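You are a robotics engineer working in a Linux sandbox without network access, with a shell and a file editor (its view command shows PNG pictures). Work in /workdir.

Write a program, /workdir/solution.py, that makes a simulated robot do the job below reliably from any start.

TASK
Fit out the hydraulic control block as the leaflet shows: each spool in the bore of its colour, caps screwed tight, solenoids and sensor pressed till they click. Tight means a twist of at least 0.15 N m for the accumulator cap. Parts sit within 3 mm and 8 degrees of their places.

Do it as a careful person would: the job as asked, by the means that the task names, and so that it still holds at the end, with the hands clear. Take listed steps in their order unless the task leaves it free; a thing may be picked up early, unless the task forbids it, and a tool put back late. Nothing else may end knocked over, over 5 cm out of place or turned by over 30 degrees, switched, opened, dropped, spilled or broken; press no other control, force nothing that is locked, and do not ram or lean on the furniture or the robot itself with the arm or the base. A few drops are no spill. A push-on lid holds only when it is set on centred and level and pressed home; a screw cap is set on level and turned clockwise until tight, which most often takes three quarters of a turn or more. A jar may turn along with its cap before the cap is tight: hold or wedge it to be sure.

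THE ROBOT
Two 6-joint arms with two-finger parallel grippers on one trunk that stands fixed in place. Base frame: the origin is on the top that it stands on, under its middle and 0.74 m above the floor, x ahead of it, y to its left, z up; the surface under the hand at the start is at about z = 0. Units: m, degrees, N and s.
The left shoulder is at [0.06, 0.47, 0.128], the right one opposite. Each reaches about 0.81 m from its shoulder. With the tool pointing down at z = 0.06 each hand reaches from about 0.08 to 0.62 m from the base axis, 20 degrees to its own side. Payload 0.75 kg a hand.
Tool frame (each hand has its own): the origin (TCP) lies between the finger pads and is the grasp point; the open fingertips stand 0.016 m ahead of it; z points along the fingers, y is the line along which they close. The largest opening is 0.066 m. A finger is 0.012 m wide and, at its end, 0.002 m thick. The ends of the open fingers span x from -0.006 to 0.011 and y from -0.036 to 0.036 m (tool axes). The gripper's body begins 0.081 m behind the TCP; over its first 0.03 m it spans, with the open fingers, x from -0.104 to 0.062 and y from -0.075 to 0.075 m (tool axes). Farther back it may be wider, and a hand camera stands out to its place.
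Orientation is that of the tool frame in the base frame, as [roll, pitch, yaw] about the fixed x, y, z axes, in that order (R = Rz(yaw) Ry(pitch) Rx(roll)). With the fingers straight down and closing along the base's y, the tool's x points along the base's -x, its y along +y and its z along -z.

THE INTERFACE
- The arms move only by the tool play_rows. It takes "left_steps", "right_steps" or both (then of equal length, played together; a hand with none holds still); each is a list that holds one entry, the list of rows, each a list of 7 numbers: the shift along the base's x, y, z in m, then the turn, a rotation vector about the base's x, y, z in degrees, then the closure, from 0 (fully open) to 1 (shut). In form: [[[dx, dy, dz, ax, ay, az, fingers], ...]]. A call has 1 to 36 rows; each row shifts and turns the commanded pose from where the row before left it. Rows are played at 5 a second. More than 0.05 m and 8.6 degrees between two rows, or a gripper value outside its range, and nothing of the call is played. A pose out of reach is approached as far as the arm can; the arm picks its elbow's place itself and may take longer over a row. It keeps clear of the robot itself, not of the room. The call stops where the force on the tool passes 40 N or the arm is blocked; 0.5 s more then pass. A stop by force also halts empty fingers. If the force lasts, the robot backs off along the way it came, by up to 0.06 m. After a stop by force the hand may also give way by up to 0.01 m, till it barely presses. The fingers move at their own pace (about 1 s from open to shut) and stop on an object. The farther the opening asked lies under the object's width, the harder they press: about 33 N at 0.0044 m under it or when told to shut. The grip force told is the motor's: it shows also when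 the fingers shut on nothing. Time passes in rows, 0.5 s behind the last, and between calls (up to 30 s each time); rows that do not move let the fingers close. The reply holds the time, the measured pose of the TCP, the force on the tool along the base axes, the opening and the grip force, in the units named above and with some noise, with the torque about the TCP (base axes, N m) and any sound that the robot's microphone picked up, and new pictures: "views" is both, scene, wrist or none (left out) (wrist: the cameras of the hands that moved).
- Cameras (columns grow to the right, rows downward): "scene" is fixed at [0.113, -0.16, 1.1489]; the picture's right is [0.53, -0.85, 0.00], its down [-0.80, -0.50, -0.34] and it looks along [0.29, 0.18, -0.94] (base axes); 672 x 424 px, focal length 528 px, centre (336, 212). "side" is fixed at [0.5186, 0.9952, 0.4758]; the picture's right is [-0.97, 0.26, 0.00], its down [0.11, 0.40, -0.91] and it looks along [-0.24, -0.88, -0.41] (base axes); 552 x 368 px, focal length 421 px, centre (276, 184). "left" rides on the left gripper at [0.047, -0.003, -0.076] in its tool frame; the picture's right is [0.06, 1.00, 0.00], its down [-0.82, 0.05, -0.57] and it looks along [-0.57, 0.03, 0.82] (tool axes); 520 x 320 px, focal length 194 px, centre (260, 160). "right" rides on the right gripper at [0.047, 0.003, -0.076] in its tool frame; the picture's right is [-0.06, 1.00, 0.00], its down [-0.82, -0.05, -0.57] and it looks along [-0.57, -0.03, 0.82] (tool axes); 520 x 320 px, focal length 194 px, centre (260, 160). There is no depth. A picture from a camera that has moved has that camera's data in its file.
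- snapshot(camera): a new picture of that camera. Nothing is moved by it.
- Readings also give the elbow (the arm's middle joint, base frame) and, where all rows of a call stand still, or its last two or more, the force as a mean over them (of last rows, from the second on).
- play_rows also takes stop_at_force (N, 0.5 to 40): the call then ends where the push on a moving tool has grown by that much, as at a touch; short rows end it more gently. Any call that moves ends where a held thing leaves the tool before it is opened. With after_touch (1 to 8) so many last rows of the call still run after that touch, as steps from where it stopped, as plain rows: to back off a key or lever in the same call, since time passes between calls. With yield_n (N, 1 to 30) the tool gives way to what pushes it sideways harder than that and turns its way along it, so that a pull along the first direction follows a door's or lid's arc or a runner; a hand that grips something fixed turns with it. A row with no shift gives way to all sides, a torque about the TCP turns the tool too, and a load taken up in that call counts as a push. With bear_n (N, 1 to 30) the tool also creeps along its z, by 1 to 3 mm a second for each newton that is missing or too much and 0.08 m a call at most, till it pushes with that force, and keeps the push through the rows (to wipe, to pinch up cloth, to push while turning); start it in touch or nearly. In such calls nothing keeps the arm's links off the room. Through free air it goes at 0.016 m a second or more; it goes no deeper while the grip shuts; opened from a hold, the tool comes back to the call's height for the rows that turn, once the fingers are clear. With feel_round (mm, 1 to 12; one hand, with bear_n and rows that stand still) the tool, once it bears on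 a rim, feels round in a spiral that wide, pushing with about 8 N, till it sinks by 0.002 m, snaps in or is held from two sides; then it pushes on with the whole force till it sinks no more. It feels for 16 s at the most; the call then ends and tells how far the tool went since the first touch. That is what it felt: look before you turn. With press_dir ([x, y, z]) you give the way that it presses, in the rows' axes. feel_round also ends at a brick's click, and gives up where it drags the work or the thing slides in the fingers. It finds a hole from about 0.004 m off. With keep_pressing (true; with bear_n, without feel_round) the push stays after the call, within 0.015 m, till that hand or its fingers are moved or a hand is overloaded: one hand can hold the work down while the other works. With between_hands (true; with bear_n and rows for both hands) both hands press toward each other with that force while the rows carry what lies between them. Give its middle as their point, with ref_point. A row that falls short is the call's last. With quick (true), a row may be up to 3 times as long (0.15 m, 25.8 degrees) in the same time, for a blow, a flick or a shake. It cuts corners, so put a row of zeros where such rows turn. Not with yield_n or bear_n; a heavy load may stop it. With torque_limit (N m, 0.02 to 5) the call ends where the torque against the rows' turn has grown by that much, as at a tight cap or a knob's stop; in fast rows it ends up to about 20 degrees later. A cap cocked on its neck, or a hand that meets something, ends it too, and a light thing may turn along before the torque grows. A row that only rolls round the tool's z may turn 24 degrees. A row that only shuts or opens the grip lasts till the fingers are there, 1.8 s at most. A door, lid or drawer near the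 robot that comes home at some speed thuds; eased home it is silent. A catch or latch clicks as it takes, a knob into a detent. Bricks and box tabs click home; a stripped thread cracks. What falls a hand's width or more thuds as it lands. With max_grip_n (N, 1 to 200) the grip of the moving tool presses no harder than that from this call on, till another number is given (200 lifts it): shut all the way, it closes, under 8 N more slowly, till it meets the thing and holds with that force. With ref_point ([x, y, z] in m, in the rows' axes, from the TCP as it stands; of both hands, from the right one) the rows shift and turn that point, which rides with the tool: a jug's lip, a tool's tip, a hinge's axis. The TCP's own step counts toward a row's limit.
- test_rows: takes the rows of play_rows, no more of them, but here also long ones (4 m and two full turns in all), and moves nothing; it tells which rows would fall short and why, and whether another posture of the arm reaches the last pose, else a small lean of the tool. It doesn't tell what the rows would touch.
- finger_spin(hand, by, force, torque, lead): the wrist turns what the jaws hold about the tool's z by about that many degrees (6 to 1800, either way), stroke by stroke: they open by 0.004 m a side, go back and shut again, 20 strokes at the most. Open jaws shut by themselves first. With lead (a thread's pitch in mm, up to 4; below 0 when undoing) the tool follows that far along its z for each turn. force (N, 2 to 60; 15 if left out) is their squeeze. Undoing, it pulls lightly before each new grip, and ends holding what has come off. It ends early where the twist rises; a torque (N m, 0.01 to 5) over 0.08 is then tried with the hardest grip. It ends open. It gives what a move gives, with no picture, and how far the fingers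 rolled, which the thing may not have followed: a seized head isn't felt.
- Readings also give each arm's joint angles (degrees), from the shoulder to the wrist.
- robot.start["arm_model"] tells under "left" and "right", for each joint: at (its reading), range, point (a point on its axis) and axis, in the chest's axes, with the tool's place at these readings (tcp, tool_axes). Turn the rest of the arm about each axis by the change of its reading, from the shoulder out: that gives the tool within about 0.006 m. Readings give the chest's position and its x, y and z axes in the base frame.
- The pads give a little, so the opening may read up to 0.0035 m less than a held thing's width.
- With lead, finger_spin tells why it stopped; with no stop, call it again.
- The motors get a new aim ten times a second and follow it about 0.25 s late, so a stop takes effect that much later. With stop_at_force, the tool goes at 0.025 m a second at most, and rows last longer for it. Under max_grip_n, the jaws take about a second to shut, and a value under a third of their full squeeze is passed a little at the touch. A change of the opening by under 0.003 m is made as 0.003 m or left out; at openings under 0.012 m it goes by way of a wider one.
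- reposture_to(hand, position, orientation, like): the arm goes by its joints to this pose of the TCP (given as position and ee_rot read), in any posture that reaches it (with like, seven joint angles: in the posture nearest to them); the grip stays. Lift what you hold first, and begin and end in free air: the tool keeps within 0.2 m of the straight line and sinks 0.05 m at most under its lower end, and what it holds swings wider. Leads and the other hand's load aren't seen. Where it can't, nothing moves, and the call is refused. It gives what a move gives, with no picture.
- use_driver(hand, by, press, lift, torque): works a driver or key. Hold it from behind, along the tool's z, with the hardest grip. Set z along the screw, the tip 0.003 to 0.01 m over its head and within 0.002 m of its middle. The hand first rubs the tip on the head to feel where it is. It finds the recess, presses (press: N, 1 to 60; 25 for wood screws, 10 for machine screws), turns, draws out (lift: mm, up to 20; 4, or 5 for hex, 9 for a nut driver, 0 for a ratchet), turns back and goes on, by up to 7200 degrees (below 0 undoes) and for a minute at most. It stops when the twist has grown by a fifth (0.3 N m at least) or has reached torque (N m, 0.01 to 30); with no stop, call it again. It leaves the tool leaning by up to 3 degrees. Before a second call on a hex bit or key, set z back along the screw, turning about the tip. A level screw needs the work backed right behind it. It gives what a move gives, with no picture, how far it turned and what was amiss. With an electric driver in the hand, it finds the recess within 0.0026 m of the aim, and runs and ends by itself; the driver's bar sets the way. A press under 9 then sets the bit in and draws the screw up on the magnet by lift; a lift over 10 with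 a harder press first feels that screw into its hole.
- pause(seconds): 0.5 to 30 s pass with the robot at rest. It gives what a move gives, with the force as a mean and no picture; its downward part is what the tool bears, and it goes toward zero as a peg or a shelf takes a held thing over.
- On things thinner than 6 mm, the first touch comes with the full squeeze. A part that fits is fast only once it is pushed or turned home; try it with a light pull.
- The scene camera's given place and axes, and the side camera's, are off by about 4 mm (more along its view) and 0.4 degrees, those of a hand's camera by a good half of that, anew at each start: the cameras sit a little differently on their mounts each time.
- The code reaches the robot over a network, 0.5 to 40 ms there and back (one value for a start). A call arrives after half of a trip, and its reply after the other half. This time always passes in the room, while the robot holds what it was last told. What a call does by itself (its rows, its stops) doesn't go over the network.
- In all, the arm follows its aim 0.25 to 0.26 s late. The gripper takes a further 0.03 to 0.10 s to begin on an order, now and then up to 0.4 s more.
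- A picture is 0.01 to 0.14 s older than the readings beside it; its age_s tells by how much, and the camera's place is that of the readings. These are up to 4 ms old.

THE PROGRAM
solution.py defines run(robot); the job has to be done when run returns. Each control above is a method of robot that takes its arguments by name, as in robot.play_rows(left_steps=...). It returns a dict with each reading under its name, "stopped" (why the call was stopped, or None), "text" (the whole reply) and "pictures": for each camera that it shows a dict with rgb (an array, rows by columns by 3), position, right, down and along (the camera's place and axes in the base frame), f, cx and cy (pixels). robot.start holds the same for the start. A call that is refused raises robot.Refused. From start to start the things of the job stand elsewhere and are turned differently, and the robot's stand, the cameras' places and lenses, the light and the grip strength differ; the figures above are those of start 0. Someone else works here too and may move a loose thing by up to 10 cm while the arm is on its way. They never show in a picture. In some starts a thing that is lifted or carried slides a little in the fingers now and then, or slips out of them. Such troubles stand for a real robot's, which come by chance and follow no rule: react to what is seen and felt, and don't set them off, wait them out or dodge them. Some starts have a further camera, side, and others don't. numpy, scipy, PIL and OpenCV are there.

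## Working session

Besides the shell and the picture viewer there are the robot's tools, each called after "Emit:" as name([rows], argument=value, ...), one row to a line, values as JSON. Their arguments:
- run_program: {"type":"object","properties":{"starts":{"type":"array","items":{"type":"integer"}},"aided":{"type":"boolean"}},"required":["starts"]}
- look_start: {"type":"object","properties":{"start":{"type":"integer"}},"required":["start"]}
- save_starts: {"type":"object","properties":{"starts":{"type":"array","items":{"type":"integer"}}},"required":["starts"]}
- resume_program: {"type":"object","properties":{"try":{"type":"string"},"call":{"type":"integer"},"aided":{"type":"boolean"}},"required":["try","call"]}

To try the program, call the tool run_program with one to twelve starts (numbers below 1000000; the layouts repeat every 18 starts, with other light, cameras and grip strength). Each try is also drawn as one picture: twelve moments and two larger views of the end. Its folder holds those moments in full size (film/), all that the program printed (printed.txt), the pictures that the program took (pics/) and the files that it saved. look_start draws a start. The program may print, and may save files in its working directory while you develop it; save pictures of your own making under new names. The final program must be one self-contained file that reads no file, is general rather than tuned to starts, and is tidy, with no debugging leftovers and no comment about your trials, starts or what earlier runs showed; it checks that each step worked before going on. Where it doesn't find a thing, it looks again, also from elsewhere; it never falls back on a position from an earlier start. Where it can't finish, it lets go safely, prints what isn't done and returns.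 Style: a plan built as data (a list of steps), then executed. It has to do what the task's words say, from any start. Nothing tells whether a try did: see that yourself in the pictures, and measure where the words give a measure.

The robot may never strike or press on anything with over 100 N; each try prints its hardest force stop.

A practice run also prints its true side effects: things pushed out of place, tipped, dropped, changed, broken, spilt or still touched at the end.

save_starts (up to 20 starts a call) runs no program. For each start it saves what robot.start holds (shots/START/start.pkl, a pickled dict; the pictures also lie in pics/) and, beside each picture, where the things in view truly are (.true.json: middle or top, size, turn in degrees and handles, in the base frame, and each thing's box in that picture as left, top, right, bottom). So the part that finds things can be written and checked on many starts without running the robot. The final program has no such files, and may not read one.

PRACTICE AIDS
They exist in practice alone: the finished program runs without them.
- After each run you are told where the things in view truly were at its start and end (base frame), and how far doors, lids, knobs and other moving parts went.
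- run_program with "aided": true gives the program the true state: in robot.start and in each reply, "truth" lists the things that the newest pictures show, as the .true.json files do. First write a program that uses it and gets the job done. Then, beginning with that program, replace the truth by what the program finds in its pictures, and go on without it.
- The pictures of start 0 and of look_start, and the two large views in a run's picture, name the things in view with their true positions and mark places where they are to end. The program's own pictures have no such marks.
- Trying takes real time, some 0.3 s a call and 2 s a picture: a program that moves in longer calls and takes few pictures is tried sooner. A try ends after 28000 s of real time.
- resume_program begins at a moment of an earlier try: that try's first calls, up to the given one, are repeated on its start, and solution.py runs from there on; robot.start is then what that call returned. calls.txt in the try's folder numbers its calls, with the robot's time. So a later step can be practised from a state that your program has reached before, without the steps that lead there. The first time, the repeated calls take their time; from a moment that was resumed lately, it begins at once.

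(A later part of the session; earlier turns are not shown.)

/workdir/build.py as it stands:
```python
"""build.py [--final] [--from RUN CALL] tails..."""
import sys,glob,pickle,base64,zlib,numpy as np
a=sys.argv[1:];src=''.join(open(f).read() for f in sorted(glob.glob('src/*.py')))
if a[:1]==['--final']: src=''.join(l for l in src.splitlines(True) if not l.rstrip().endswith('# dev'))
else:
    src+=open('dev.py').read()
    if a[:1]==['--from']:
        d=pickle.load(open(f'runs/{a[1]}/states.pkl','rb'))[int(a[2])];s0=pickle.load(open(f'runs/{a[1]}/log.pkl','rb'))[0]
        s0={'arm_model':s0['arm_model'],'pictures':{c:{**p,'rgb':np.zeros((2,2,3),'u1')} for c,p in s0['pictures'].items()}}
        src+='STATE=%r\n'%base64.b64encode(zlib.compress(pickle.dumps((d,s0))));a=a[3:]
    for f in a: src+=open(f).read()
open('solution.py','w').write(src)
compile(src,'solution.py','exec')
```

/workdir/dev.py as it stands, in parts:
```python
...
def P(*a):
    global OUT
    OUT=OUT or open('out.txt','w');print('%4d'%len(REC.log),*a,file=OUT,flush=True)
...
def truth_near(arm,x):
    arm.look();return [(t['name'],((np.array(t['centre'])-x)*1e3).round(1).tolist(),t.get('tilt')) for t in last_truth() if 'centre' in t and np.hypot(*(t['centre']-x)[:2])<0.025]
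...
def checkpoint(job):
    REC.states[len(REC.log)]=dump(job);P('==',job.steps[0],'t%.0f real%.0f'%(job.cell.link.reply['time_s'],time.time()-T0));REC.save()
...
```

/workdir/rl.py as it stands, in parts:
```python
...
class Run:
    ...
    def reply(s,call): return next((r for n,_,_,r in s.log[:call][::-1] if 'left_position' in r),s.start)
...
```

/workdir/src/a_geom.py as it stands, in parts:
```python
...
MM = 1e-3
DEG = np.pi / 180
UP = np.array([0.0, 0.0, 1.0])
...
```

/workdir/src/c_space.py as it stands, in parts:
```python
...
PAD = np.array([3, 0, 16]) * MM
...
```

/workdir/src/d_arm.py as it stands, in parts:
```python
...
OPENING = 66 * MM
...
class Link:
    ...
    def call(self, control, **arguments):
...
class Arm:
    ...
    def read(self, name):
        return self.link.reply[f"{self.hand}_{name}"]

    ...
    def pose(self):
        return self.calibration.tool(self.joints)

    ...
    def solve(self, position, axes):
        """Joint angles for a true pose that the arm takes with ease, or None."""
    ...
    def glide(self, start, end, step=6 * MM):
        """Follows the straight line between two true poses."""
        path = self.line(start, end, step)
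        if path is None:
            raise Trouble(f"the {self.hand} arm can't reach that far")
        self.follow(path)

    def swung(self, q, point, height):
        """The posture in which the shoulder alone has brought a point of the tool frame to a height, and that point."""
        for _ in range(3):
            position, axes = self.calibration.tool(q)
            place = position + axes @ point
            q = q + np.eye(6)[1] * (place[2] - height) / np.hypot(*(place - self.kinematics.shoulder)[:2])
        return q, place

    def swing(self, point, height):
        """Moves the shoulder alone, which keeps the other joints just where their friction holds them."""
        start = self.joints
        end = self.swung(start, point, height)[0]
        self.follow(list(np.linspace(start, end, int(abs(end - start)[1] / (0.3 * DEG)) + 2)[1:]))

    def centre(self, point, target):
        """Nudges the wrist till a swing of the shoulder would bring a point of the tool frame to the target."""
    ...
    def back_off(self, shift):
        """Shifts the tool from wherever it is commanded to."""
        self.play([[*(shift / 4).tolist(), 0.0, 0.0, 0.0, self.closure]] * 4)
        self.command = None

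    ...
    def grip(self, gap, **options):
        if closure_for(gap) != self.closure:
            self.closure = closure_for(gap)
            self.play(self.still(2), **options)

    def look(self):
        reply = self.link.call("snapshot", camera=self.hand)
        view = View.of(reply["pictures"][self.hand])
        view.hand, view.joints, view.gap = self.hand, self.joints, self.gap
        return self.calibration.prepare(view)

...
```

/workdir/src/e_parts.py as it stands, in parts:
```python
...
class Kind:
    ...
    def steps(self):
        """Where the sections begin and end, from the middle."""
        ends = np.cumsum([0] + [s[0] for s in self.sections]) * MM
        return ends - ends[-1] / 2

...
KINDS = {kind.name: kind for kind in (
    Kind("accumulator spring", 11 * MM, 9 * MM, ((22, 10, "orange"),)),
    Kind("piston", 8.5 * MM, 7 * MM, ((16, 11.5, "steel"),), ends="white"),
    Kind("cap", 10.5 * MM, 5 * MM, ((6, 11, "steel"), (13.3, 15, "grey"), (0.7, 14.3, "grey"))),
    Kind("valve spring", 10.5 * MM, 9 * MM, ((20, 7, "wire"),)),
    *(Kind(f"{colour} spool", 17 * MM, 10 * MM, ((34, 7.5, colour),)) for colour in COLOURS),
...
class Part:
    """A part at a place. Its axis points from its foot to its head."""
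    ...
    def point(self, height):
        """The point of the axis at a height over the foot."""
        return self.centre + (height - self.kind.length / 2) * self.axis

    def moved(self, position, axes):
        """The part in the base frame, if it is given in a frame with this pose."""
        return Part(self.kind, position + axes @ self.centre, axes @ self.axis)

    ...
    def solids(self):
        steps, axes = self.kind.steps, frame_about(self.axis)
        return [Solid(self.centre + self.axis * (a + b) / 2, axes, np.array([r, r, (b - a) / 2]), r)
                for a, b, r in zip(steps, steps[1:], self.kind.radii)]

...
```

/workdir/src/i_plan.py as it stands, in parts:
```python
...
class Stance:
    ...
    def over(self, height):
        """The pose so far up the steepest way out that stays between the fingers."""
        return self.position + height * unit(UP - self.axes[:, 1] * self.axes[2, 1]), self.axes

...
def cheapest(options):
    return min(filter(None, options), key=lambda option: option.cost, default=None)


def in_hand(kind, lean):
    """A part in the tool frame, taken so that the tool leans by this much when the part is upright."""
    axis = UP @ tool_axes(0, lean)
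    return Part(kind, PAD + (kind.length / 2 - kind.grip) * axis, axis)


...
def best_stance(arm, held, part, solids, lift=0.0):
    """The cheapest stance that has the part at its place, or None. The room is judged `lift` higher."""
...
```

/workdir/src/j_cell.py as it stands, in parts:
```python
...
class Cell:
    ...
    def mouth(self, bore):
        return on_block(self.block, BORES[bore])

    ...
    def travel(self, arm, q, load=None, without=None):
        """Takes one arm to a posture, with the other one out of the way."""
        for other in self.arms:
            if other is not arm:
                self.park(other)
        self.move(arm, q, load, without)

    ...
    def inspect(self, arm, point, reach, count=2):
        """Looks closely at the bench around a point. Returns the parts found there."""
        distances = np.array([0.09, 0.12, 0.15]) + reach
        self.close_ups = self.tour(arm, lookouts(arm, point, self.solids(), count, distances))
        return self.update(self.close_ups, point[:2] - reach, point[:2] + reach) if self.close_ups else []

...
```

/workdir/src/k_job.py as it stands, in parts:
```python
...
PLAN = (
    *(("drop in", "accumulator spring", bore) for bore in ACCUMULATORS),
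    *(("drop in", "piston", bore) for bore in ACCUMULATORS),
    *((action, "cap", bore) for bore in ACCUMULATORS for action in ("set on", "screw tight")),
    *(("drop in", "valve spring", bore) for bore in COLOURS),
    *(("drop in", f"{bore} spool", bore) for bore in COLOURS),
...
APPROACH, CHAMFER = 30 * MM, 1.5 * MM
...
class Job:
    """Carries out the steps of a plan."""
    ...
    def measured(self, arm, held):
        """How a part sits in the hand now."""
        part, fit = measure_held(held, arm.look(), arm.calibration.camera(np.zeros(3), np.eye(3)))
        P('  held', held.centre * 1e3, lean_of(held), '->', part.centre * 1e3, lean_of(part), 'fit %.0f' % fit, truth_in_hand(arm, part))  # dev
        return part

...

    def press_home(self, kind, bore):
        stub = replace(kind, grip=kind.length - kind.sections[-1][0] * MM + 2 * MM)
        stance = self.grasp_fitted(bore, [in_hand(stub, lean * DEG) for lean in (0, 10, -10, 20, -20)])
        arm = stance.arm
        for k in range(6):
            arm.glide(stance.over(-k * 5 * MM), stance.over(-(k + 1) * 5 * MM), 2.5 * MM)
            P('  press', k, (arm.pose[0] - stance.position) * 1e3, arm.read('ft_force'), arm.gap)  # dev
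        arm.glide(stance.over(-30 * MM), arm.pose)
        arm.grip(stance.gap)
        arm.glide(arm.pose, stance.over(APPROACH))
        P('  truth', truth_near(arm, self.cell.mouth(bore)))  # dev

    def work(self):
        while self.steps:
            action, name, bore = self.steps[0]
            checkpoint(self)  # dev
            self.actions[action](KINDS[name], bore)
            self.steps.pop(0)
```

```bash
cd /workdir
python3 - <<'E'
s=open('src/k_job.py').read()
a=s.index("    def work(self")
s=s[:a]+'''    def recover(self):
        """Frees the hands after a mishap and looks at the bench under them."""
        for arm in self.cell.arms:
            if arm.closure > 0 or arm.command is None:
                arm.grip(min(arm.gap + 10 * MM, OPENING))
                arm.back_off(UP * APPROACH)
                self.cell.inspect(arm, arm.pose[0] * [1, 1, 0] + UP * 0.01, 0.13, 5)

    def work(self):
        """Carries out the steps in their order, each until it has worked."""
        mishaps = 0
        while self.steps:
            action, name, bore = self.steps[0]
            checkpoint(self)  # dev
            try:
                self.actions[action](KINDS[name], bore)
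            except Trouble as trouble:
                P('TROUBLE', trouble)  # dev
                mishaps += 1
                if mishaps > 3:
                    raise
                self.recover()
            else:
                self.steps, mishaps = self.steps[1:], 0
'''
a=s.index("    def press_home(self");b=s.index("    def recover(self")
s=s[:a]+'''    def press_home(self, kind, bore):
        cell = self.cell
        seated = Part(kind, cell.mouth(bore) + UP * (kind.length / 2 - kind.sections[0][0] * MM), UP)
        top = replace(kind, grip=kind.length)
        stance = cheapest(best_stance(arm, in_hand(top, lean * DEG), seated, cell.solids(cell.fitted[bore])) for arm in cell.arms for lean in (0, 10, -10, 20, -20))
        arm = stance.arm
        arm.grip(0)
        q = arm.solve(*stance.over(0))
        cell.travel(arm, arm.swung(q, PAD, seated.point(kind.length)[2] + APPROACH)[0])
        arm.look()  # dev
        arm.swing(PAD, seated.point(kind.length)[2] + 15 * MM)
        arm.centre(PAD, seated.point(kind.length))
        for k in range(7):
            arm.swing(PAD, seated.point(kind.length)[2] - (5 * k - 5) * MM)
            P('  press', k, arm.hand, (arm.pose[0] - stance.position) * 1e3, arm.read('ft_force'))  # dev
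        arm.glide(arm.pose, stance.over(APPROACH))
        cell.fitted[bore] = seated
        P('  truth', truth_near(arm, self.cell.mouth(bore)))  # dev

'''+s[b:]
open('src/k_job.py','w').write(s)
E
cat > x1.py <<'E'
DEVPLAN=[s for s in PLAN if s[2]=='left accumulator' and s[1]=='cap']+[s for s in PLAN if s[2] in('red','green') and s[1]=='solenoid']
_enter=Job.enter
def enter(self,stance,mouth,offset):
    ok=_enter(self,stance,mouth,offset);return ok or stance.held.moved(*stance.arm.pose).point(0)[2]<mouth[2]-0.0022
Job.enter=enter
_pick=Job.pick
def pick(self,part,take):
    h=_pick(self,part,take)
    if h is not None:
        for k in range(3):
            self.measured(take.arm,h);P('   gap',take.arm.gap)
            if k<2: self.cell.link.call('pause',seconds=10)
    return h
Job.pick=pick
def experiment(job):
    for a in job.cell.arms: a.command=None
    job.work()
E
python3 build.py --from 015_start0 171 x1.py
```

```text
(no output)
```

Emit:
resume_program(try="015_start0", call=171, aided=true)

```text
start 0: the program ran to its end; ended at 1407 s after 427 calls; force stops 0; side effects: none; picture: runs/019_start0/film.png
truly, at the start (base frame, m): valve spring middle [0.432, 0.517, 0.01], turned 69.0 degrees; red spool middle [0.507, 0.418, 0.017], turned -40.0 degrees; valve spring middle [0.618, 0.271, 0.01], turned -29.0 degrees; green spool middle [0.274, 0.301, 0.017], turned 58.0 degrees; valve spring middle [0.192, 0.188, 0.01], turned -171.0 degrees; blue spool middle [0.356, 0.541, 0.017], turned 148.0 degrees; valve spring middle [0.271, 0.145, 0.01], turned 42.0 degrees; gold spool middle [0.252, 0.025, 0.017], turned -82.0 degrees; accumulator spring middle [0.303, 0.184, 0.011], turned 165.0 degrees; accumulator piston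 middle [0.14, 0.287, 0.008], turned 96.0 degrees; accumulator spring middle [0.549, 0.456, 0.011], turned 24.0 degrees; accumulator piston middle [0.253, 0.512, 0.008], turned -50.0 degrees; oil strainer middle [0.469, -0.399, 0.018], turned 177.0 degrees; shift solenoid middle [0.186, 0.069, 0.014], turned 36.0 degrees; shift solenoid middle [0.148, -0.062, 0.014], turned 132.0 degrees; shift solenoid middle [0.48, -0.139, 0.014], turned -106.0 degrees
truly, at the end (base frame, m): valve spring middle [0.432, 0.517, 0.01], turned 69.0 degrees; red spool middle [0.507, 0.418, 0.017], turned -40.0 degrees; valve spring middle [0.618, 0.271, 0.01], turned -29.0 degrees; green spool middle [0.274, 0.301, 0.017], turned 58.0 degrees; valve spring middle [0.192, 0.188, 0.01], turned -171.0 degrees; blue spool middle [0.356, 0.541, 0.017], turned 148.0 degrees; valve spring middle [0.271, 0.145, 0.01], turned 42.0 degrees; gold spool middle [0.252, 0.025, 0.017], turned -82.0 degrees; accumulator piston middle [0.14, 0.287, 0.008], turned 96.0 degrees; accumulator spring middle [0.549, 0.456, 0.011], turned 24.0 degrees; oil strainer middle [0.469, -0.399, 0.018], turned 177.0 degrees; shift solenoid middle [0.186, 0.069, 0.014], turned 36.0 degrees; shift solenoid middle [0.148, -0.062, 0.014], turned 132.0 degrees; shift solenoid middle [0.48, -0.139, 0.014], turned -106.0 degrees; shift solenoid middle [0.501, -0.33, 0.014], turned 164.0 degrees; accumulator cap middle [0.353, 0.125, 0.084], turned -133.0 degrees
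EXC
```

```bash
cd /workdir && cat > so.sh <<'E'
#!/bin/bash
# so.sh RUN [from] [to]
awk -v a=${2:-0} -v b=${3:-99999} '!($1 ~ /^[0-9]+$/) || ($1>=a && $1<=b)' runs/$1*/out.txt | sed "s/np.float64//g; s/array//g; s/  */ /g; s/; the commanded pose is now the measured one.*//" | cut -c1-${W:-260}
E
chmod +x so.sh; W=420 ./so.sh 019
```

```text
 0 == ('set on', 'cap', 'left accumulator') t282 real0
 0 plan ('right', ([ 520., -223., 9.]), 10.0, (4.6), ([0.26, 0.08, 0.01]))
 7 found cap [ 520. -221. 10.] z1.00 s0.80
 7 plan ('right', ([ 520., -221., 10.]), 10.0, (4.6), ([0.26, 0.08, 0.01]))
 10 last look 0.76 polish [-0.01 -0.06 -0.24] [-0.33 1.11 0. ]
 12 grip: miss [0.07 0.37 1.59] gap 0.0289
 14 held [ 3.49 0. 18.17] 10.0 -> [ 3.75 -0.38 18.29] 9.4 fit 35 
 14 gap 0.0289
 16 held [ 3.49 0. 18.17] 10.0 -> [ 3.75 -0.34 18.29] 9.4 fit 35 
 16 gap 0.0289
 18 held [ 3.49 0. 18.17] 10.0 -> [ 3.75 -0.38 18.29] 9.4 fit 34 
 18 gap 0.0289
 20 held [ 3.49 0. 18.17] 10.0 -> [ 3.03 -0.27 18.84] 10.3 fit 31 
 23 plan ('left', ([260., 80., 10.]), -20.0, (0.2), None)
 29 found cap [260. 79. 10.] z1.00 s0.57
 29 plan ('left', ([260., 79., 10.]), -20.0, (0.2), None)
 32 last look 0.27 polish [ 0.04 0.22 -0.25] [ 0.16 0.07 -0. ]
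 34 grip: miss [ 0.52 -0.51 1.54] gap 0.0289
 36 held [ 2.9 -0. 17.1] -20.1 -> [ 2.34 0. 18.16] -20.1 fit 42 true [ 4.81 0.58 18.34] tilt 0 (mine 0)
 36 gap 0.0289
 38 held [ 2.9 -0. 17.1] -20.1 -> [ 2.34 0. 18.16] -20.1 fit 42 true [ 4.85 0.53 18.96] tilt 0 (mine 0)
 38 gap 0.0289
 40 held [ 2.9 -0. 17.1] -20.1 -> [ 2.34 0. 18.16] -20.1 fit 42 true [ 4.35 1.08 18.22] tilt 0 (mine 0)
 40 gap 0.0289
 42 held [ 2.9 -0. 17.1] -20.1 -> [ 3.09 0. 17.18] -20.1 fit 42 true [ 2.66 1.86 17.15] tilt 0 (mine 0)
 47 down 5.0 [ 0.76 0.25 -1.37] [-0.9, 1.1, -0.9]
 48 down 5.0 [ 0.76 0.35 -1.37] [-4.6, 5.3, -1.5]
 49 down 5.0 [ 0.7 0.25 -1.44] [-1.0, 0.8, 4.8]
 52 held [ 3.09 0. 17.18] -20.1 -> [ 2.53 -0.12 18.25] -19.5 fit 41 true [ 2.28 1.46 19.61] tilt 1 (mine 0)
 55 down 5.0 [ 0.66 0.35 -0.59] [4.3, -3.7, 7.5]
 56 down 5.0 [ 0.62 0.31 -0.58] [-1.6, 3.3, 2.9]
 57 down 5.0 [ 0.61 0.36 -0.57] [-0.8, 0.8, 7.1]
 60 held [ 2.53 -0.12 18.25] -19.5 -> [ 2.22 -0.12 20.96] -19.2 fit 37 true [ 1.46 2.04 23.95] tilt 1 (mine 0)
 62 held [ 2.22 -0.12 20.96] -19.2 -> [ 1.93 -0.12 22.14] -19.2 fit 41 true [ 0.78 1.84 23.94] tilt 1 (mine 0)
 64 down 5.0 [ 1.45 -2.17 0.62] [-4.4, 5.2, -0.2]
 65 down 5.0 [ 1.39 -1.89 0.46] [0.1, 0.8, 5.5]
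 66 down 5.0 [ 1.32 -1.81 0.5 ] [-3.1, 3.4, 4.6]
 69 held [ 1.93 -0.12 22.14] -19.2 -> [ 1.68 -0.12 22.69] -19.2 fit 42 true [ 0.21 2.29 23.75] tilt 5 (mine 0)
 71 down 5.0 [-0.66 1.31 -0.86] [7.3, -7.7, 9.0]
 72 down 5.0 [-0.56 1.31 -0.86] [-7.3, 9.4, -3.3]
 73 down 5.0 [-0.62 1.39 -0.92] [0.3, 0.4, 8.1]
 74 ! play_rows {'stopped': 'stopped in row 4 (left hand): the held thing left the tool
 74 TROUBLE the left arm was stopped: stopped in row 4 (left hand): the held thing left the tool
 89 found gold spool [251. 23. 17.] z1.00 s0.85; valve spring [269. 143. 10.] z1.00 s0.89
 105 found 
 105 == ('set on', 'cap', 'left accumulator') t547 real507
 105 plan None
 165 found solenoid [149. -65. 15.] z-0.00 s0.64; red spool [505. 417. 17.] z1.00 s0.89; solenoid [ 501. -332. 14.] z-0.01 s0.59; solenoid [ 481. -137. 15.] z-0.05 s0.58; sensor [495. 119. 10.] z0.02 s0.81; gold spool [252. 23. 17.] z1.00 s0.84; strainer [ 469. -401. 18.] z1.00 s0.72; blue spool [354. 540. 17.] z1.00 s0.90; solenoid [185. 67. 14.] z-0.00 s0.54; accumulator spring [547. 456. 11.] z1.00 s0.79; green sp
 165 plan ('left', ([512., 16., 9.]), -30.0, (1.1), None)
 170 found cap [513. 16. 9.] z1.00 s0.71
 170 plan ('left', ([513., 16., 9.]), -30.0, (1.1), None)
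 174 last look 0.05
 174 plan ('left', ([513., 16., 9.]), -30.0, (1.1), None)
 180 found cap [512. 16. 9.] z1.00 s0.73
 180 plan ('left', ([512., 16., 9.]), -30.0, (1.2), None)
 184 last look 0.01
 184 plan ('left', ([512., 16., 9.]), -30.0, (1.2), None)
 190 found cap [512. 16. 9.] z1.00 s0.69
 190 plan ('left', ([512., 16., 9.]), -30.0, (1.3), None)
 194 last look 0.07
 194 plan ('left', ([512., 16., 9.]), -30.0, (1.3), None)
 200 found cap [512. 16. 9.] z1.00 s0.69
 200 plan ('left', ([512., 16., 9.]), -30.0, (1.2), None)
 204 last look 0.08
 204 plan ('left', ([512., 16., 9.]), -30.0, (1.2), None)
 210 found cap [513. 16. 9.] z1.00 s0.71
 210 plan ('left', ([513., 16., 9.]), -30.0, (1.1), None)
 214 last look 0.07
 214 plan ('left', ([513., 16., 9.]), -30.0, (1.1), None)
 220 found cap [512. 17. 9.] z1.00 s0.70
 220 plan ('left', ([512., 17., 9.]), -30.0, (1.2), None)
 224 last look 0.06
 224 plan ('left', ([512., 17., 9.]), -30.0, (1.2), None)
 230 found cap [512. 17. 9.] z1.00 s0.73
 230 plan ('left', ([512., 17., 9.]), -30.0, (1.1), None)
 234 last look 0.04
 234 plan ('left', ([512., 17., 9.]), -30.0, (1.1), None)
 240 found cap [513. 16. 9.] z1.00 s0.71
 240 plan ('left', ([513., 16., 9.]), -30.0, (1.2), None)
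 244 last look 0.04
 244 TROUBLE no cap could be taken
 258 found cap [512. 16. 9.] z1.00 s0.71; valve spring [ 454. -120. 11.] z-0.05 s0.69; sensor [496. 118. 9.] z0.03 s0.66; valve spring [573. -78. 10.] z1.00 s0.33
 258 == ('set on', 'cap', 'left accumulator') t928 real1093
 258 plan ('left', ([512., 16., 9.]), -30.0, (1.0), None)
 262 found cap [513. 16. 9.] z1.00 s0.73
 262 plan ('left', ([513., 16., 9.]), -30.0, (1.1), None)
 266 last look 0.07
 266 plan ('left', ([513., 16., 9.]), -30.0, (1.1), None)
 272 found cap [512. 16. 10.] z1.00 s0.69
 272 plan ('left', ([512., 16., 10.]), -30.0, (1.0), None)
 276 last look 0.08
 276 plan ('left', ([512., 16., 10.]), -30.0, (1.0), None)
 282 found cap [512. 16. 10.] z1.00 s0.72
 282 plan ('left', ([512., 16., 10.]), -30.0, (1.2), None)
 286 last look 0.08
 286 plan ('left', ([512., 16., 10.]), -30.0, (1.2), None)
 292 found cap [513. 16. 9.] z1.00 s0.70
 292 plan ('left', ([513., 16., 9.]), -30.0, (1.2), None)
 296 last look 0.05
 296 plan ('left', ([513., 16., 9.]), -30.0, (1.2), None)
 302 found cap [513. 16. 9.] z1.00 s0.72
 302 plan ('left', ([513., 16., 9.]), -30.0, (1.2), None)
 306 last look 0.05
 306 plan ('left', ([513., 16., 9.]), -30.0, (1.2), None)
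 312 found cap [513. 16. 9.] z1.00 s0.69
 312 plan ('left', ([513., 16., 9.]), -30.0, (1.3), None)
 316 last look 0.07
 316 plan ('left', ([513., 16., 9.]), -30.0, (1.3), None)
 322 found cap [513. 16. 9.] z1.00 s0.73
 322 plan ('left', ([513., 16., 9.]), -30.0, (1.2), None)
 326 last look 0.05
 326 plan ('left', ([513., 16., 9.]), -30.0, (1.2), None)
 332 found cap [513. 16. 9.] z1.00 s0.71
 332 plan ('left', ([513., 16., 9.]), -30.0, (1.2), None)
 336 last look 0.06
 336 TROUBLE no cap could be taken
 350 found cap [512. 16. 9.] z1.00 s0.70; sensor [496. 117. 10.] z0.02 s0.69
 350 == ('set on', 'cap', 'left accumulator') t1181 real1494
 350 plan ('left', ([512., 16., 9.]), -30.0, (1.0), None)
 354 found cap [512. 17. 9.] z1.00 s0.70
 354 plan ('left', ([512., 17., 9.]), -30.0, (1.0), None)
 357 last look 0.05
 357 plan ('left', ([512., 17., 9.]), -30.0, (1.0), None)
 363 found cap [513. 16. 9.] z1.00 s0.74
 363 plan ('left', ([513., 16., 9.]), -30.0, (1.1), None)
 367 last look 0.05
 367 plan ('left', ([513., 16., 9.]), -30.0, (1.1), None)
 373 found cap [512. 16. 10.] z1.00 s0.71
 373 plan ('left', ([512., 16., 10.]), -30.0, (1.1), None)
 377 last look 0.05
 377 plan ('left', ([512., 16., 10.]), -30.0, (1.1), None)
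 383 found cap [512. 16. 10.] z1.00 s0.73
 383 plan ('left', ([512., 16., 10.]), -30.0, (1.2), None)
 387 last look 0.06
 387 plan ('left', ([512., 16., 10.]), -30.0, (1.2), None)
 393 found cap [513. 16. 9.] z1.00 s0.71
 393 plan ('left', ([513., 16., 9.]), -30.0, (1.0), None)
 397 last look 0.08
 397 plan ('left', ([513., 16., 9.]), -30.0, (1.0), None)
 403 found cap [512. 16. 9.] z1.00 s0.71
 403 plan ('left', ([512., 16., 9.]), -30.0, (1.0), None)
 407 last look 0.08
 407 plan ('left', ([512., 16., 9.]), -30.0, (1.0), None)
 413 found cap [513. 16. 9.] z1.00 s0.73
 413 plan ('left', ([513., 16., 9.]), -30.0, (1.3), None)
 417 last look 0.08
 417 plan ('left', ([513., 16., 9.]), -30.0, (1.3), None)
 423 found cap [513. 16. 9.] z1.00 s0.70
 423 plan ('left', ([513., 16., 9.]), -30.0, (1.1), None)
 427 last look 0.06
 427 TROUBLE no cap could be taken
 427 Traceback (most recent call last):
 File "solution.py", line 1893, in run
 experiment(job)
 ~~~~~~~~~~^^^^^
 File "solution.py", line 1914, in experiment
 job.work()
 ~~~~~~~~^^
 File "solution.py", line 1831, in work
 self.actions[action](KINDS[name], bore)
 ~~~~~~~~~~~~~~~~~~~~^^^^^^^^^^^^^^^^^^^
 File "solution.py", line 1765, in set_on
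 stance = self.insert(kind, bore)
 File "solution.py", line 1742, in insert
 arm, held = self.fetch(kind, bore)
 ~~~~~~~~~~^^^^^^^^^^^^
 File "solution.py", line 1720, in fetch
 raise Trouble(f"no {kind.name} could be taken")
<run_path>.Trouble: no cap could be taken
```

```bash
cd /workdir && ls && wc -l src/*.py
```

```text
base0.py
build.py
cal0.py
cams003.pkl
dev.py
dev_base.py
e10.py
e11.py
e12.py
e13.py
e6.py
e8.py
e9.py
exp_base.py
fit1.py
fit2.py
fit3.py
hull.npy
kin.py
lib.py
mech.py
mont.py
o1.txt
o2.txt
par.sh
pics
rect.py
rl.py
runs
sfm.py
shots
so.sh
solution.py
src
start0
t1.py
t_base.py
t_block.py
t_cal.py
t_col.py
t_dbg.py
t_find.py
t_fr.py
t_furn.py
t_held.py
t_lag.py
t_lag2.py
t_map.py
t_model.py
t_plan.py
t_plan0.py
t_recal.py
t_set.py
t_shape.py
t_tab.py
util.py
v
x1.py
x2.py
  145 src/a_geom.py
  117 src/b_block.py
  126 src/c_calib.py
   99 src/c_space.py
  225 src/d_arm.py
  118 src/e_parts.py
   65 src/f_colour.py
   77 src/g_bench.py
  260 src/h_find.py
  166 src/i_plan.py
  190 src/j_cell.py
  251 src/k_job.py
 1839 total
```

```bash
cd /workdir && cat src/k_job.py
```

```text
# ---------------------------------------------------------------- the job

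ACCUMULATORS = ("left accumulator", "right accumulator")
# The leaflet's steps: what is done, with which part, at which bore.
PLAN = (
    *(("drop in", "accumulator spring", bore) for bore in ACCUMULATORS),
    *(("drop in", "piston", bore) for bore in ACCUMULATORS),
    *((action, "cap", bore) for bore in ACCUMULATORS for action in ("set on", "screw tight")),
    *(("drop in", "valve spring", bore) for bore in COLOURS),
    *(("drop in", f"{bore} spool", bore) for bore in COLOURS),
    *((action, "solenoid", bore) for bore in COLOURS for action in ("set on", "press home")),
    ("drop in", "strainer", "strainer"),
    *((action, "sensor", "sensor") for action in ("set on", "press home")))
APPROACH, CHAMFER = 30 * MM, 1.5 * MM
# Where a bore is felt for, along the fingers and across them.
SEARCH = np.array([(0, 0), (0, 0), (2, 0), (-2, 0), (0, 1.5), (0, -1.5), (4, 0), (-4, 0)]) * MM


class Job:
    """Carries out the steps of a plan."""

    def __init__(self, robot, plan):
        self.cell, self.steps = Cell(robot), list(plan)
        self.actions = {"drop in": self.drop_in, "set on": self.set_on, "screw tight": self.screw_tight, "press home": self.press_home}

    def candidates(self, kind):
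        """The likeliest loose parts of a kind, no more than the plan still needs."""
        needed = sum(name == kind.name and action in ("drop in", "set on") for action, name, _ in self.steps)
        return sorted((part for part in self.cell.loose if part.kind == kind), key=self.cell.loose.get)[-needed:]

    def choose(self, kind, bore):
        """The way to go on with a part of this kind that has just been seen from close by."""
        cell, seen, surveys = self.cell, [], 0
        for _ in range(10):
            planner = Planner(cell.arms, kind, cell.mouth(bore), cell.solids)
            move = planner.plan(seen) or planner.plan([part for part in self.candidates(kind) if part not in seen])
            P('  plan', move and (move.take.arm.hand, (move.part.centre * 1e3).round(), lean_of(move.take.held), round(move.cost, 1), move.rest and move.rest.centre))  # dev
            if move is None:
                surveys += 1
                if surveys > 2:
                    break
                cell.survey(surveys * 10 * DEG)
                seen = []
            elif move.part in seen:
                return move
            else:
                seen = self.find_again(move.take.arm, move.part)
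        raise Trouble(f"no {kind.name} was found that a hand can take")

    def find_again(self, arm, part):
        """The parts of its kind that show where a part was. If none does, the bench around is searched."""
        seen = [other for other in self.cell.inspect(arm, part.centre, 0.035) if other.kind == part.kind]
        self.cell.loose.pop(part, None)
        if not seen:
            self.cell.inspect(arm, part.centre, 0.13, 5)
        return seen

    def pick(self, part, take):
        """Takes a part from the bench. Returns its pose in the hand, or None if it wasn't where it had been seen."""
        cell, arm = self.cell, take.arm
        arm.grip(take.gap)
        cell.travel(arm, arm.solve(*take.over(APPROACH)))
        view = cell.labelled(arm.look())
        share = Template(part, [view]).score()[1]
        if share < 0.2:
            P('  last look %.2f' % share)  # dev
            return None
        exact = polish(part, cell.close_ups + [view], cell.trays)
        P('  last look %.2f' % share, 'polish', (exact.centre - part.centre) * 1e3, (exact.axis - part.axis) / DEG)  # dev
        goal = take.position + (exact.centre - part.centre) * [1, 1, 0.5], take.axes
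        arm.glide(take.over(APPROACH), goal)
        held = exact.seen_from(*arm.pose)
        if arm.pose[0][2] - goal[0][2] < 4 * MM:
            arm.grip(0)
        P('  grip: miss', (arm.pose[0] - goal[0]) * 1e3, 'gap', arm.gap)  # dev
        if not self.holds(arm, part.kind):
            arm.grip(take.gap)
            arm.glide(goal, take.over(APPROACH))
            return None
        del cell.loose[part]
        arm.glide(goal, take.over(APPROACH))
        axis = held.axis * np.sign(held.axis @ take.held.axis)
        return Part(part.kind, held.centre * [1, 0, 1], unit(axis * [1, 0, 1]))

    @staticmethod
    def holds(arm, kind):
        return arm.closure == 1 and -4 * MM < arm.gap - kind.width < 1.5 * MM

    def measured(self, arm, held):
        """How a part sits in the hand now."""
        part, fit = measure_held(held, arm.look(), arm.calibration.camera(np.zeros(3), np.eye(3)))
        P('  held', held.centre * 1e3, lean_of(held), '->', part.centre * 1e3, lean_of(part), 'fit %.0f' % fit, truth_in_hand(arm, part))  # dev
        return part

    def line_up(self, arm, held, find_stance):
        """Carries a part over the place that `find_stance` has for it. Returns the stance there, or None, and the part in the hand."""
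        for _ in range(3):
            stance = find_stance(held)
            if stance is None:
                break
            self.cell.travel(arm, arm.solve(*stance.over(APPROACH)), held)
            held = self.measured(arm, held)
            if np.linalg.norm(held.rims() - stance.held.rims(), axis=1).max() < 2.5 * MM:
                return stance.corrected(held), held
        return None, held

    def set_down(self, arm, held, rest=None):
        """Lays a held part on the bench, at the given place if that can be done."""
        cell, kind = self.cell, held.kind
        axes = [UP] * (not kind.lies) + [heading(a) for a in np.arange(0, 360, 30) * DEG]
        spots = resting_places(kind, cell.solids(), arm.pose[0] * [1, 1, 0])[:12]
        for rest in [rest] * (rest is not None) + [Part.resting(kind, *spot[:2], axis) for axis in axes for spot in spots]:
            stance, held = self.line_up(arm, held, lambda part: best_stance(arm, part, rest, cell.solids()))
            if stance is not None:
                arm.glide(stance.over(APPROACH), stance.over(0.5 * MM))
                arm.grip(stance.gap)
                arm.glide(stance.over(0.5 * MM), stance.over(APPROACH))
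                cell.loose[rest] = 1.0
                return
        raise Trouble(f"there is no place to lay the {kind.name} down")

    def fetch(self, kind, bore):
        """Takes a part, by way of a resting place where it must. Returns the arm and the part in its hand."""
        for _ in range(8):
            move = self.choose(kind, bore)
            held = self.pick(move.part, move.take)
            if held is not None and move.rest is None:
                return move.take.arm, held
            if held is not None:
                self.set_down(move.take.arm, held, move.rest)
        raise Trouble(f"no {kind.name} could be taken")

    def enter(self, stance, mouth, offset):
        """Lowers the foot of a held part into a bore, aiming so far beside its middle. Tells whether it went in."""
        arm, foot, depth = stance.arm, stance.held.point(0), entry_depth(stance.held)
        q = arm.calibration.joints(stance.position + offset + UP * (depth - CHAMFER), stance.axes)
        arm.follow([arm.swung(q, foot, mouth[2] + 12 * MM)[0]])
        arm.centre(foot, mouth + offset - UP * CHAMFER)
        for goal in (5 * MM, depth) if depth > 7.5 * MM else (depth,):
            for push in (0, 2 * MM, 4 * MM):
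                arm.swing(foot, mouth[2] - goal - push)
                P('   down %.1f' % (goal * 1e3), (stance.held.moved(*arm.pose).point(0) - mouth) * 1e3, arm.read('ft_force'))  # dev
                if stance.held.moved(*arm.pose).point(0)[2] < mouth[2] - goal + 1.8 * MM:
                    break
            else:
                return False
        return True

    def insert(self, kind, bore):
        """Fetches a part and enters it. Returns the stance that it is still held in."""
        cell, mouth = self.cell, self.cell.mouth(bore)
        for _ in range(3):
            arm, held = self.fetch(kind, bore)
            for forth, aside in SEARCH:
                stance, held = self.line_up(arm, held, lambda part: entry_stance(arm, part, mouth, cell.solids()))
                if stance is None:
                    break
                across = unit(stance.axes[:, 1] * [1, 1, 0])
                if self.enter(stance, mouth, forth * np.cross(across, UP) + aside * across):
                    return stance
                arm.glide(arm.pose, stance.over(APPROACH))
            self.set_down(arm, held)
        raise Trouble(f"the {kind.name} doesn't go into its bore")

    def drop_in(self, kind, bore):
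        stance = self.insert(kind, bore)
        arm = stance.arm
        arm.grip(stance.gap)
        arm.grip(0)
        P('  after', arm.gap)  # dev
        arm.grip(stance.gap)
        arm.glide(arm.pose, stance.over(APPROACH))
        P('  truth', truth_near(arm, self.cell.mouth(bore)))  # dev

    def set_on(self, kind, bore):
        stance = self.insert(kind, bore)
        arm = stance.arm
        self.cell.fitted[bore] = stance.held.moved(*arm.pose)
        arm.grip(stance.gap)
        arm.glide(arm.pose, stance.over(APPROACH))
        P('  truth', truth_near(arm, self.cell.mouth(bore)))  # dev

    def grasp_fitted(self, bore, options):
        """Shuts a hand on the part that stands in a bore, in the best of these ways to hold it. Returns that stance."""
        cell, part = self.cell, self.cell.fitted[bore]
        stance = cheapest(best_stance(arm, held, part, cell.solids(part)) for arm in cell.arms for held in options)
        if stance is None:
            raise Trouble(f"no hand gets at the {part.kind.name}")
        arm = stance.arm
        arm.grip(stance.gap)
        cell.travel(arm, arm.solve(*stance.over(APPROACH)))
        arm.look()  # dev
        arm.glide(stance.over(APPROACH), stance.over(0))
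        arm.grip(0)
        P('  grasp', arm.hand, lean_of(stance.held), (arm.pose[0] - stance.position) * 1e3, arm.gap, arm.joints / DEG)  # dev
        return stance

    def screw_tight(self, kind, bore):
        stance = self.grasp_fitted(bore, [Part(kind, (PAD[2] + kind.grip - kind.length / 2) * UP, -UP)])
        arm = stance.arm
        for _ in range(2):
            reply = self.cell.link.call("finger_spin", hand=arm.hand, by=720, force=30, torque=0.25, lead=2)
            P('  spin', (arm.pose[0] - stance.position) * 1e3, arm.gap, reply['time_s'], arm.read('ft_torque'), arm.joints / DEG)  # dev
        arm.closure = closure_for(stance.gap)
        arm.back_off(UP * 0.025)
        P('  truth', truth_near(arm, self.cell.mouth(bore)))  # dev

    def press_home(self, kind, bore):
        cell = self.cell
        seated = Part(kind, cell.mouth(bore) + UP * (kind.length / 2 - kind.sections[0][0] * MM), UP)
        top = replace(kind, grip=kind.length)
        stance = cheapest(best_stance(arm, in_hand(top, lean * DEG), seated, cell.solids(cell.fitted[bore])) for arm in cell.arms for lean in (0, 10, -10, 20, -20))
        arm = stance.arm
        arm.grip(0)
        q = arm.solve(*stance.over(0))
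        cell.travel(arm, arm.swung(q, PAD, seated.point(kind.length)[2] + APPROACH)[0])
        arm.look()  # dev
        arm.swing(PAD, seated.point(kind.length)[2] + 15 * MM)
        arm.centre(PAD, seated.point(kind.length))
        for k in range(7):
            arm.swing(PAD, seated.point(kind.length)[2] - (5 * k - 5) * MM)
            P('  press', k, arm.hand, (arm.pose[0] - stance.position) * 1e3, arm.read('ft_force'))  # dev
        arm.glide(arm.pose, stance.over(APPROACH))
        cell.fitted[bore] = seated
        P('  truth', truth_near(arm, self.cell.mouth(bore)))  # dev

    def recover(self):
        """Frees the hands after a mishap and looks at the bench under them."""
        for arm in self.cell.arms:
            if arm.closure > 0 or arm.command is None:
                arm.grip(min(arm.gap + 10 * MM, OPENING))
                arm.back_off(UP * APPROACH)
                self.cell.inspect(arm, arm.pose[0] * [1, 1, 0] + UP * 0.01, 0.13, 5)

    def work(self):
        """Carries out the steps in their order, each until it has worked."""
        mishaps = 0
        while self.steps:
            action, name, bore = self.steps[0]
            checkpoint(self)  # dev
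            try:
                self.actions[action](KINDS[name], bore)
            except Trouble as trouble:
                P('TROUBLE', trouble)  # dev
                mishaps += 1
                if mishaps > 3:
                    raise
                self.recover()
            else:
                self.steps, mishaps = self.steps[1:], 0
```

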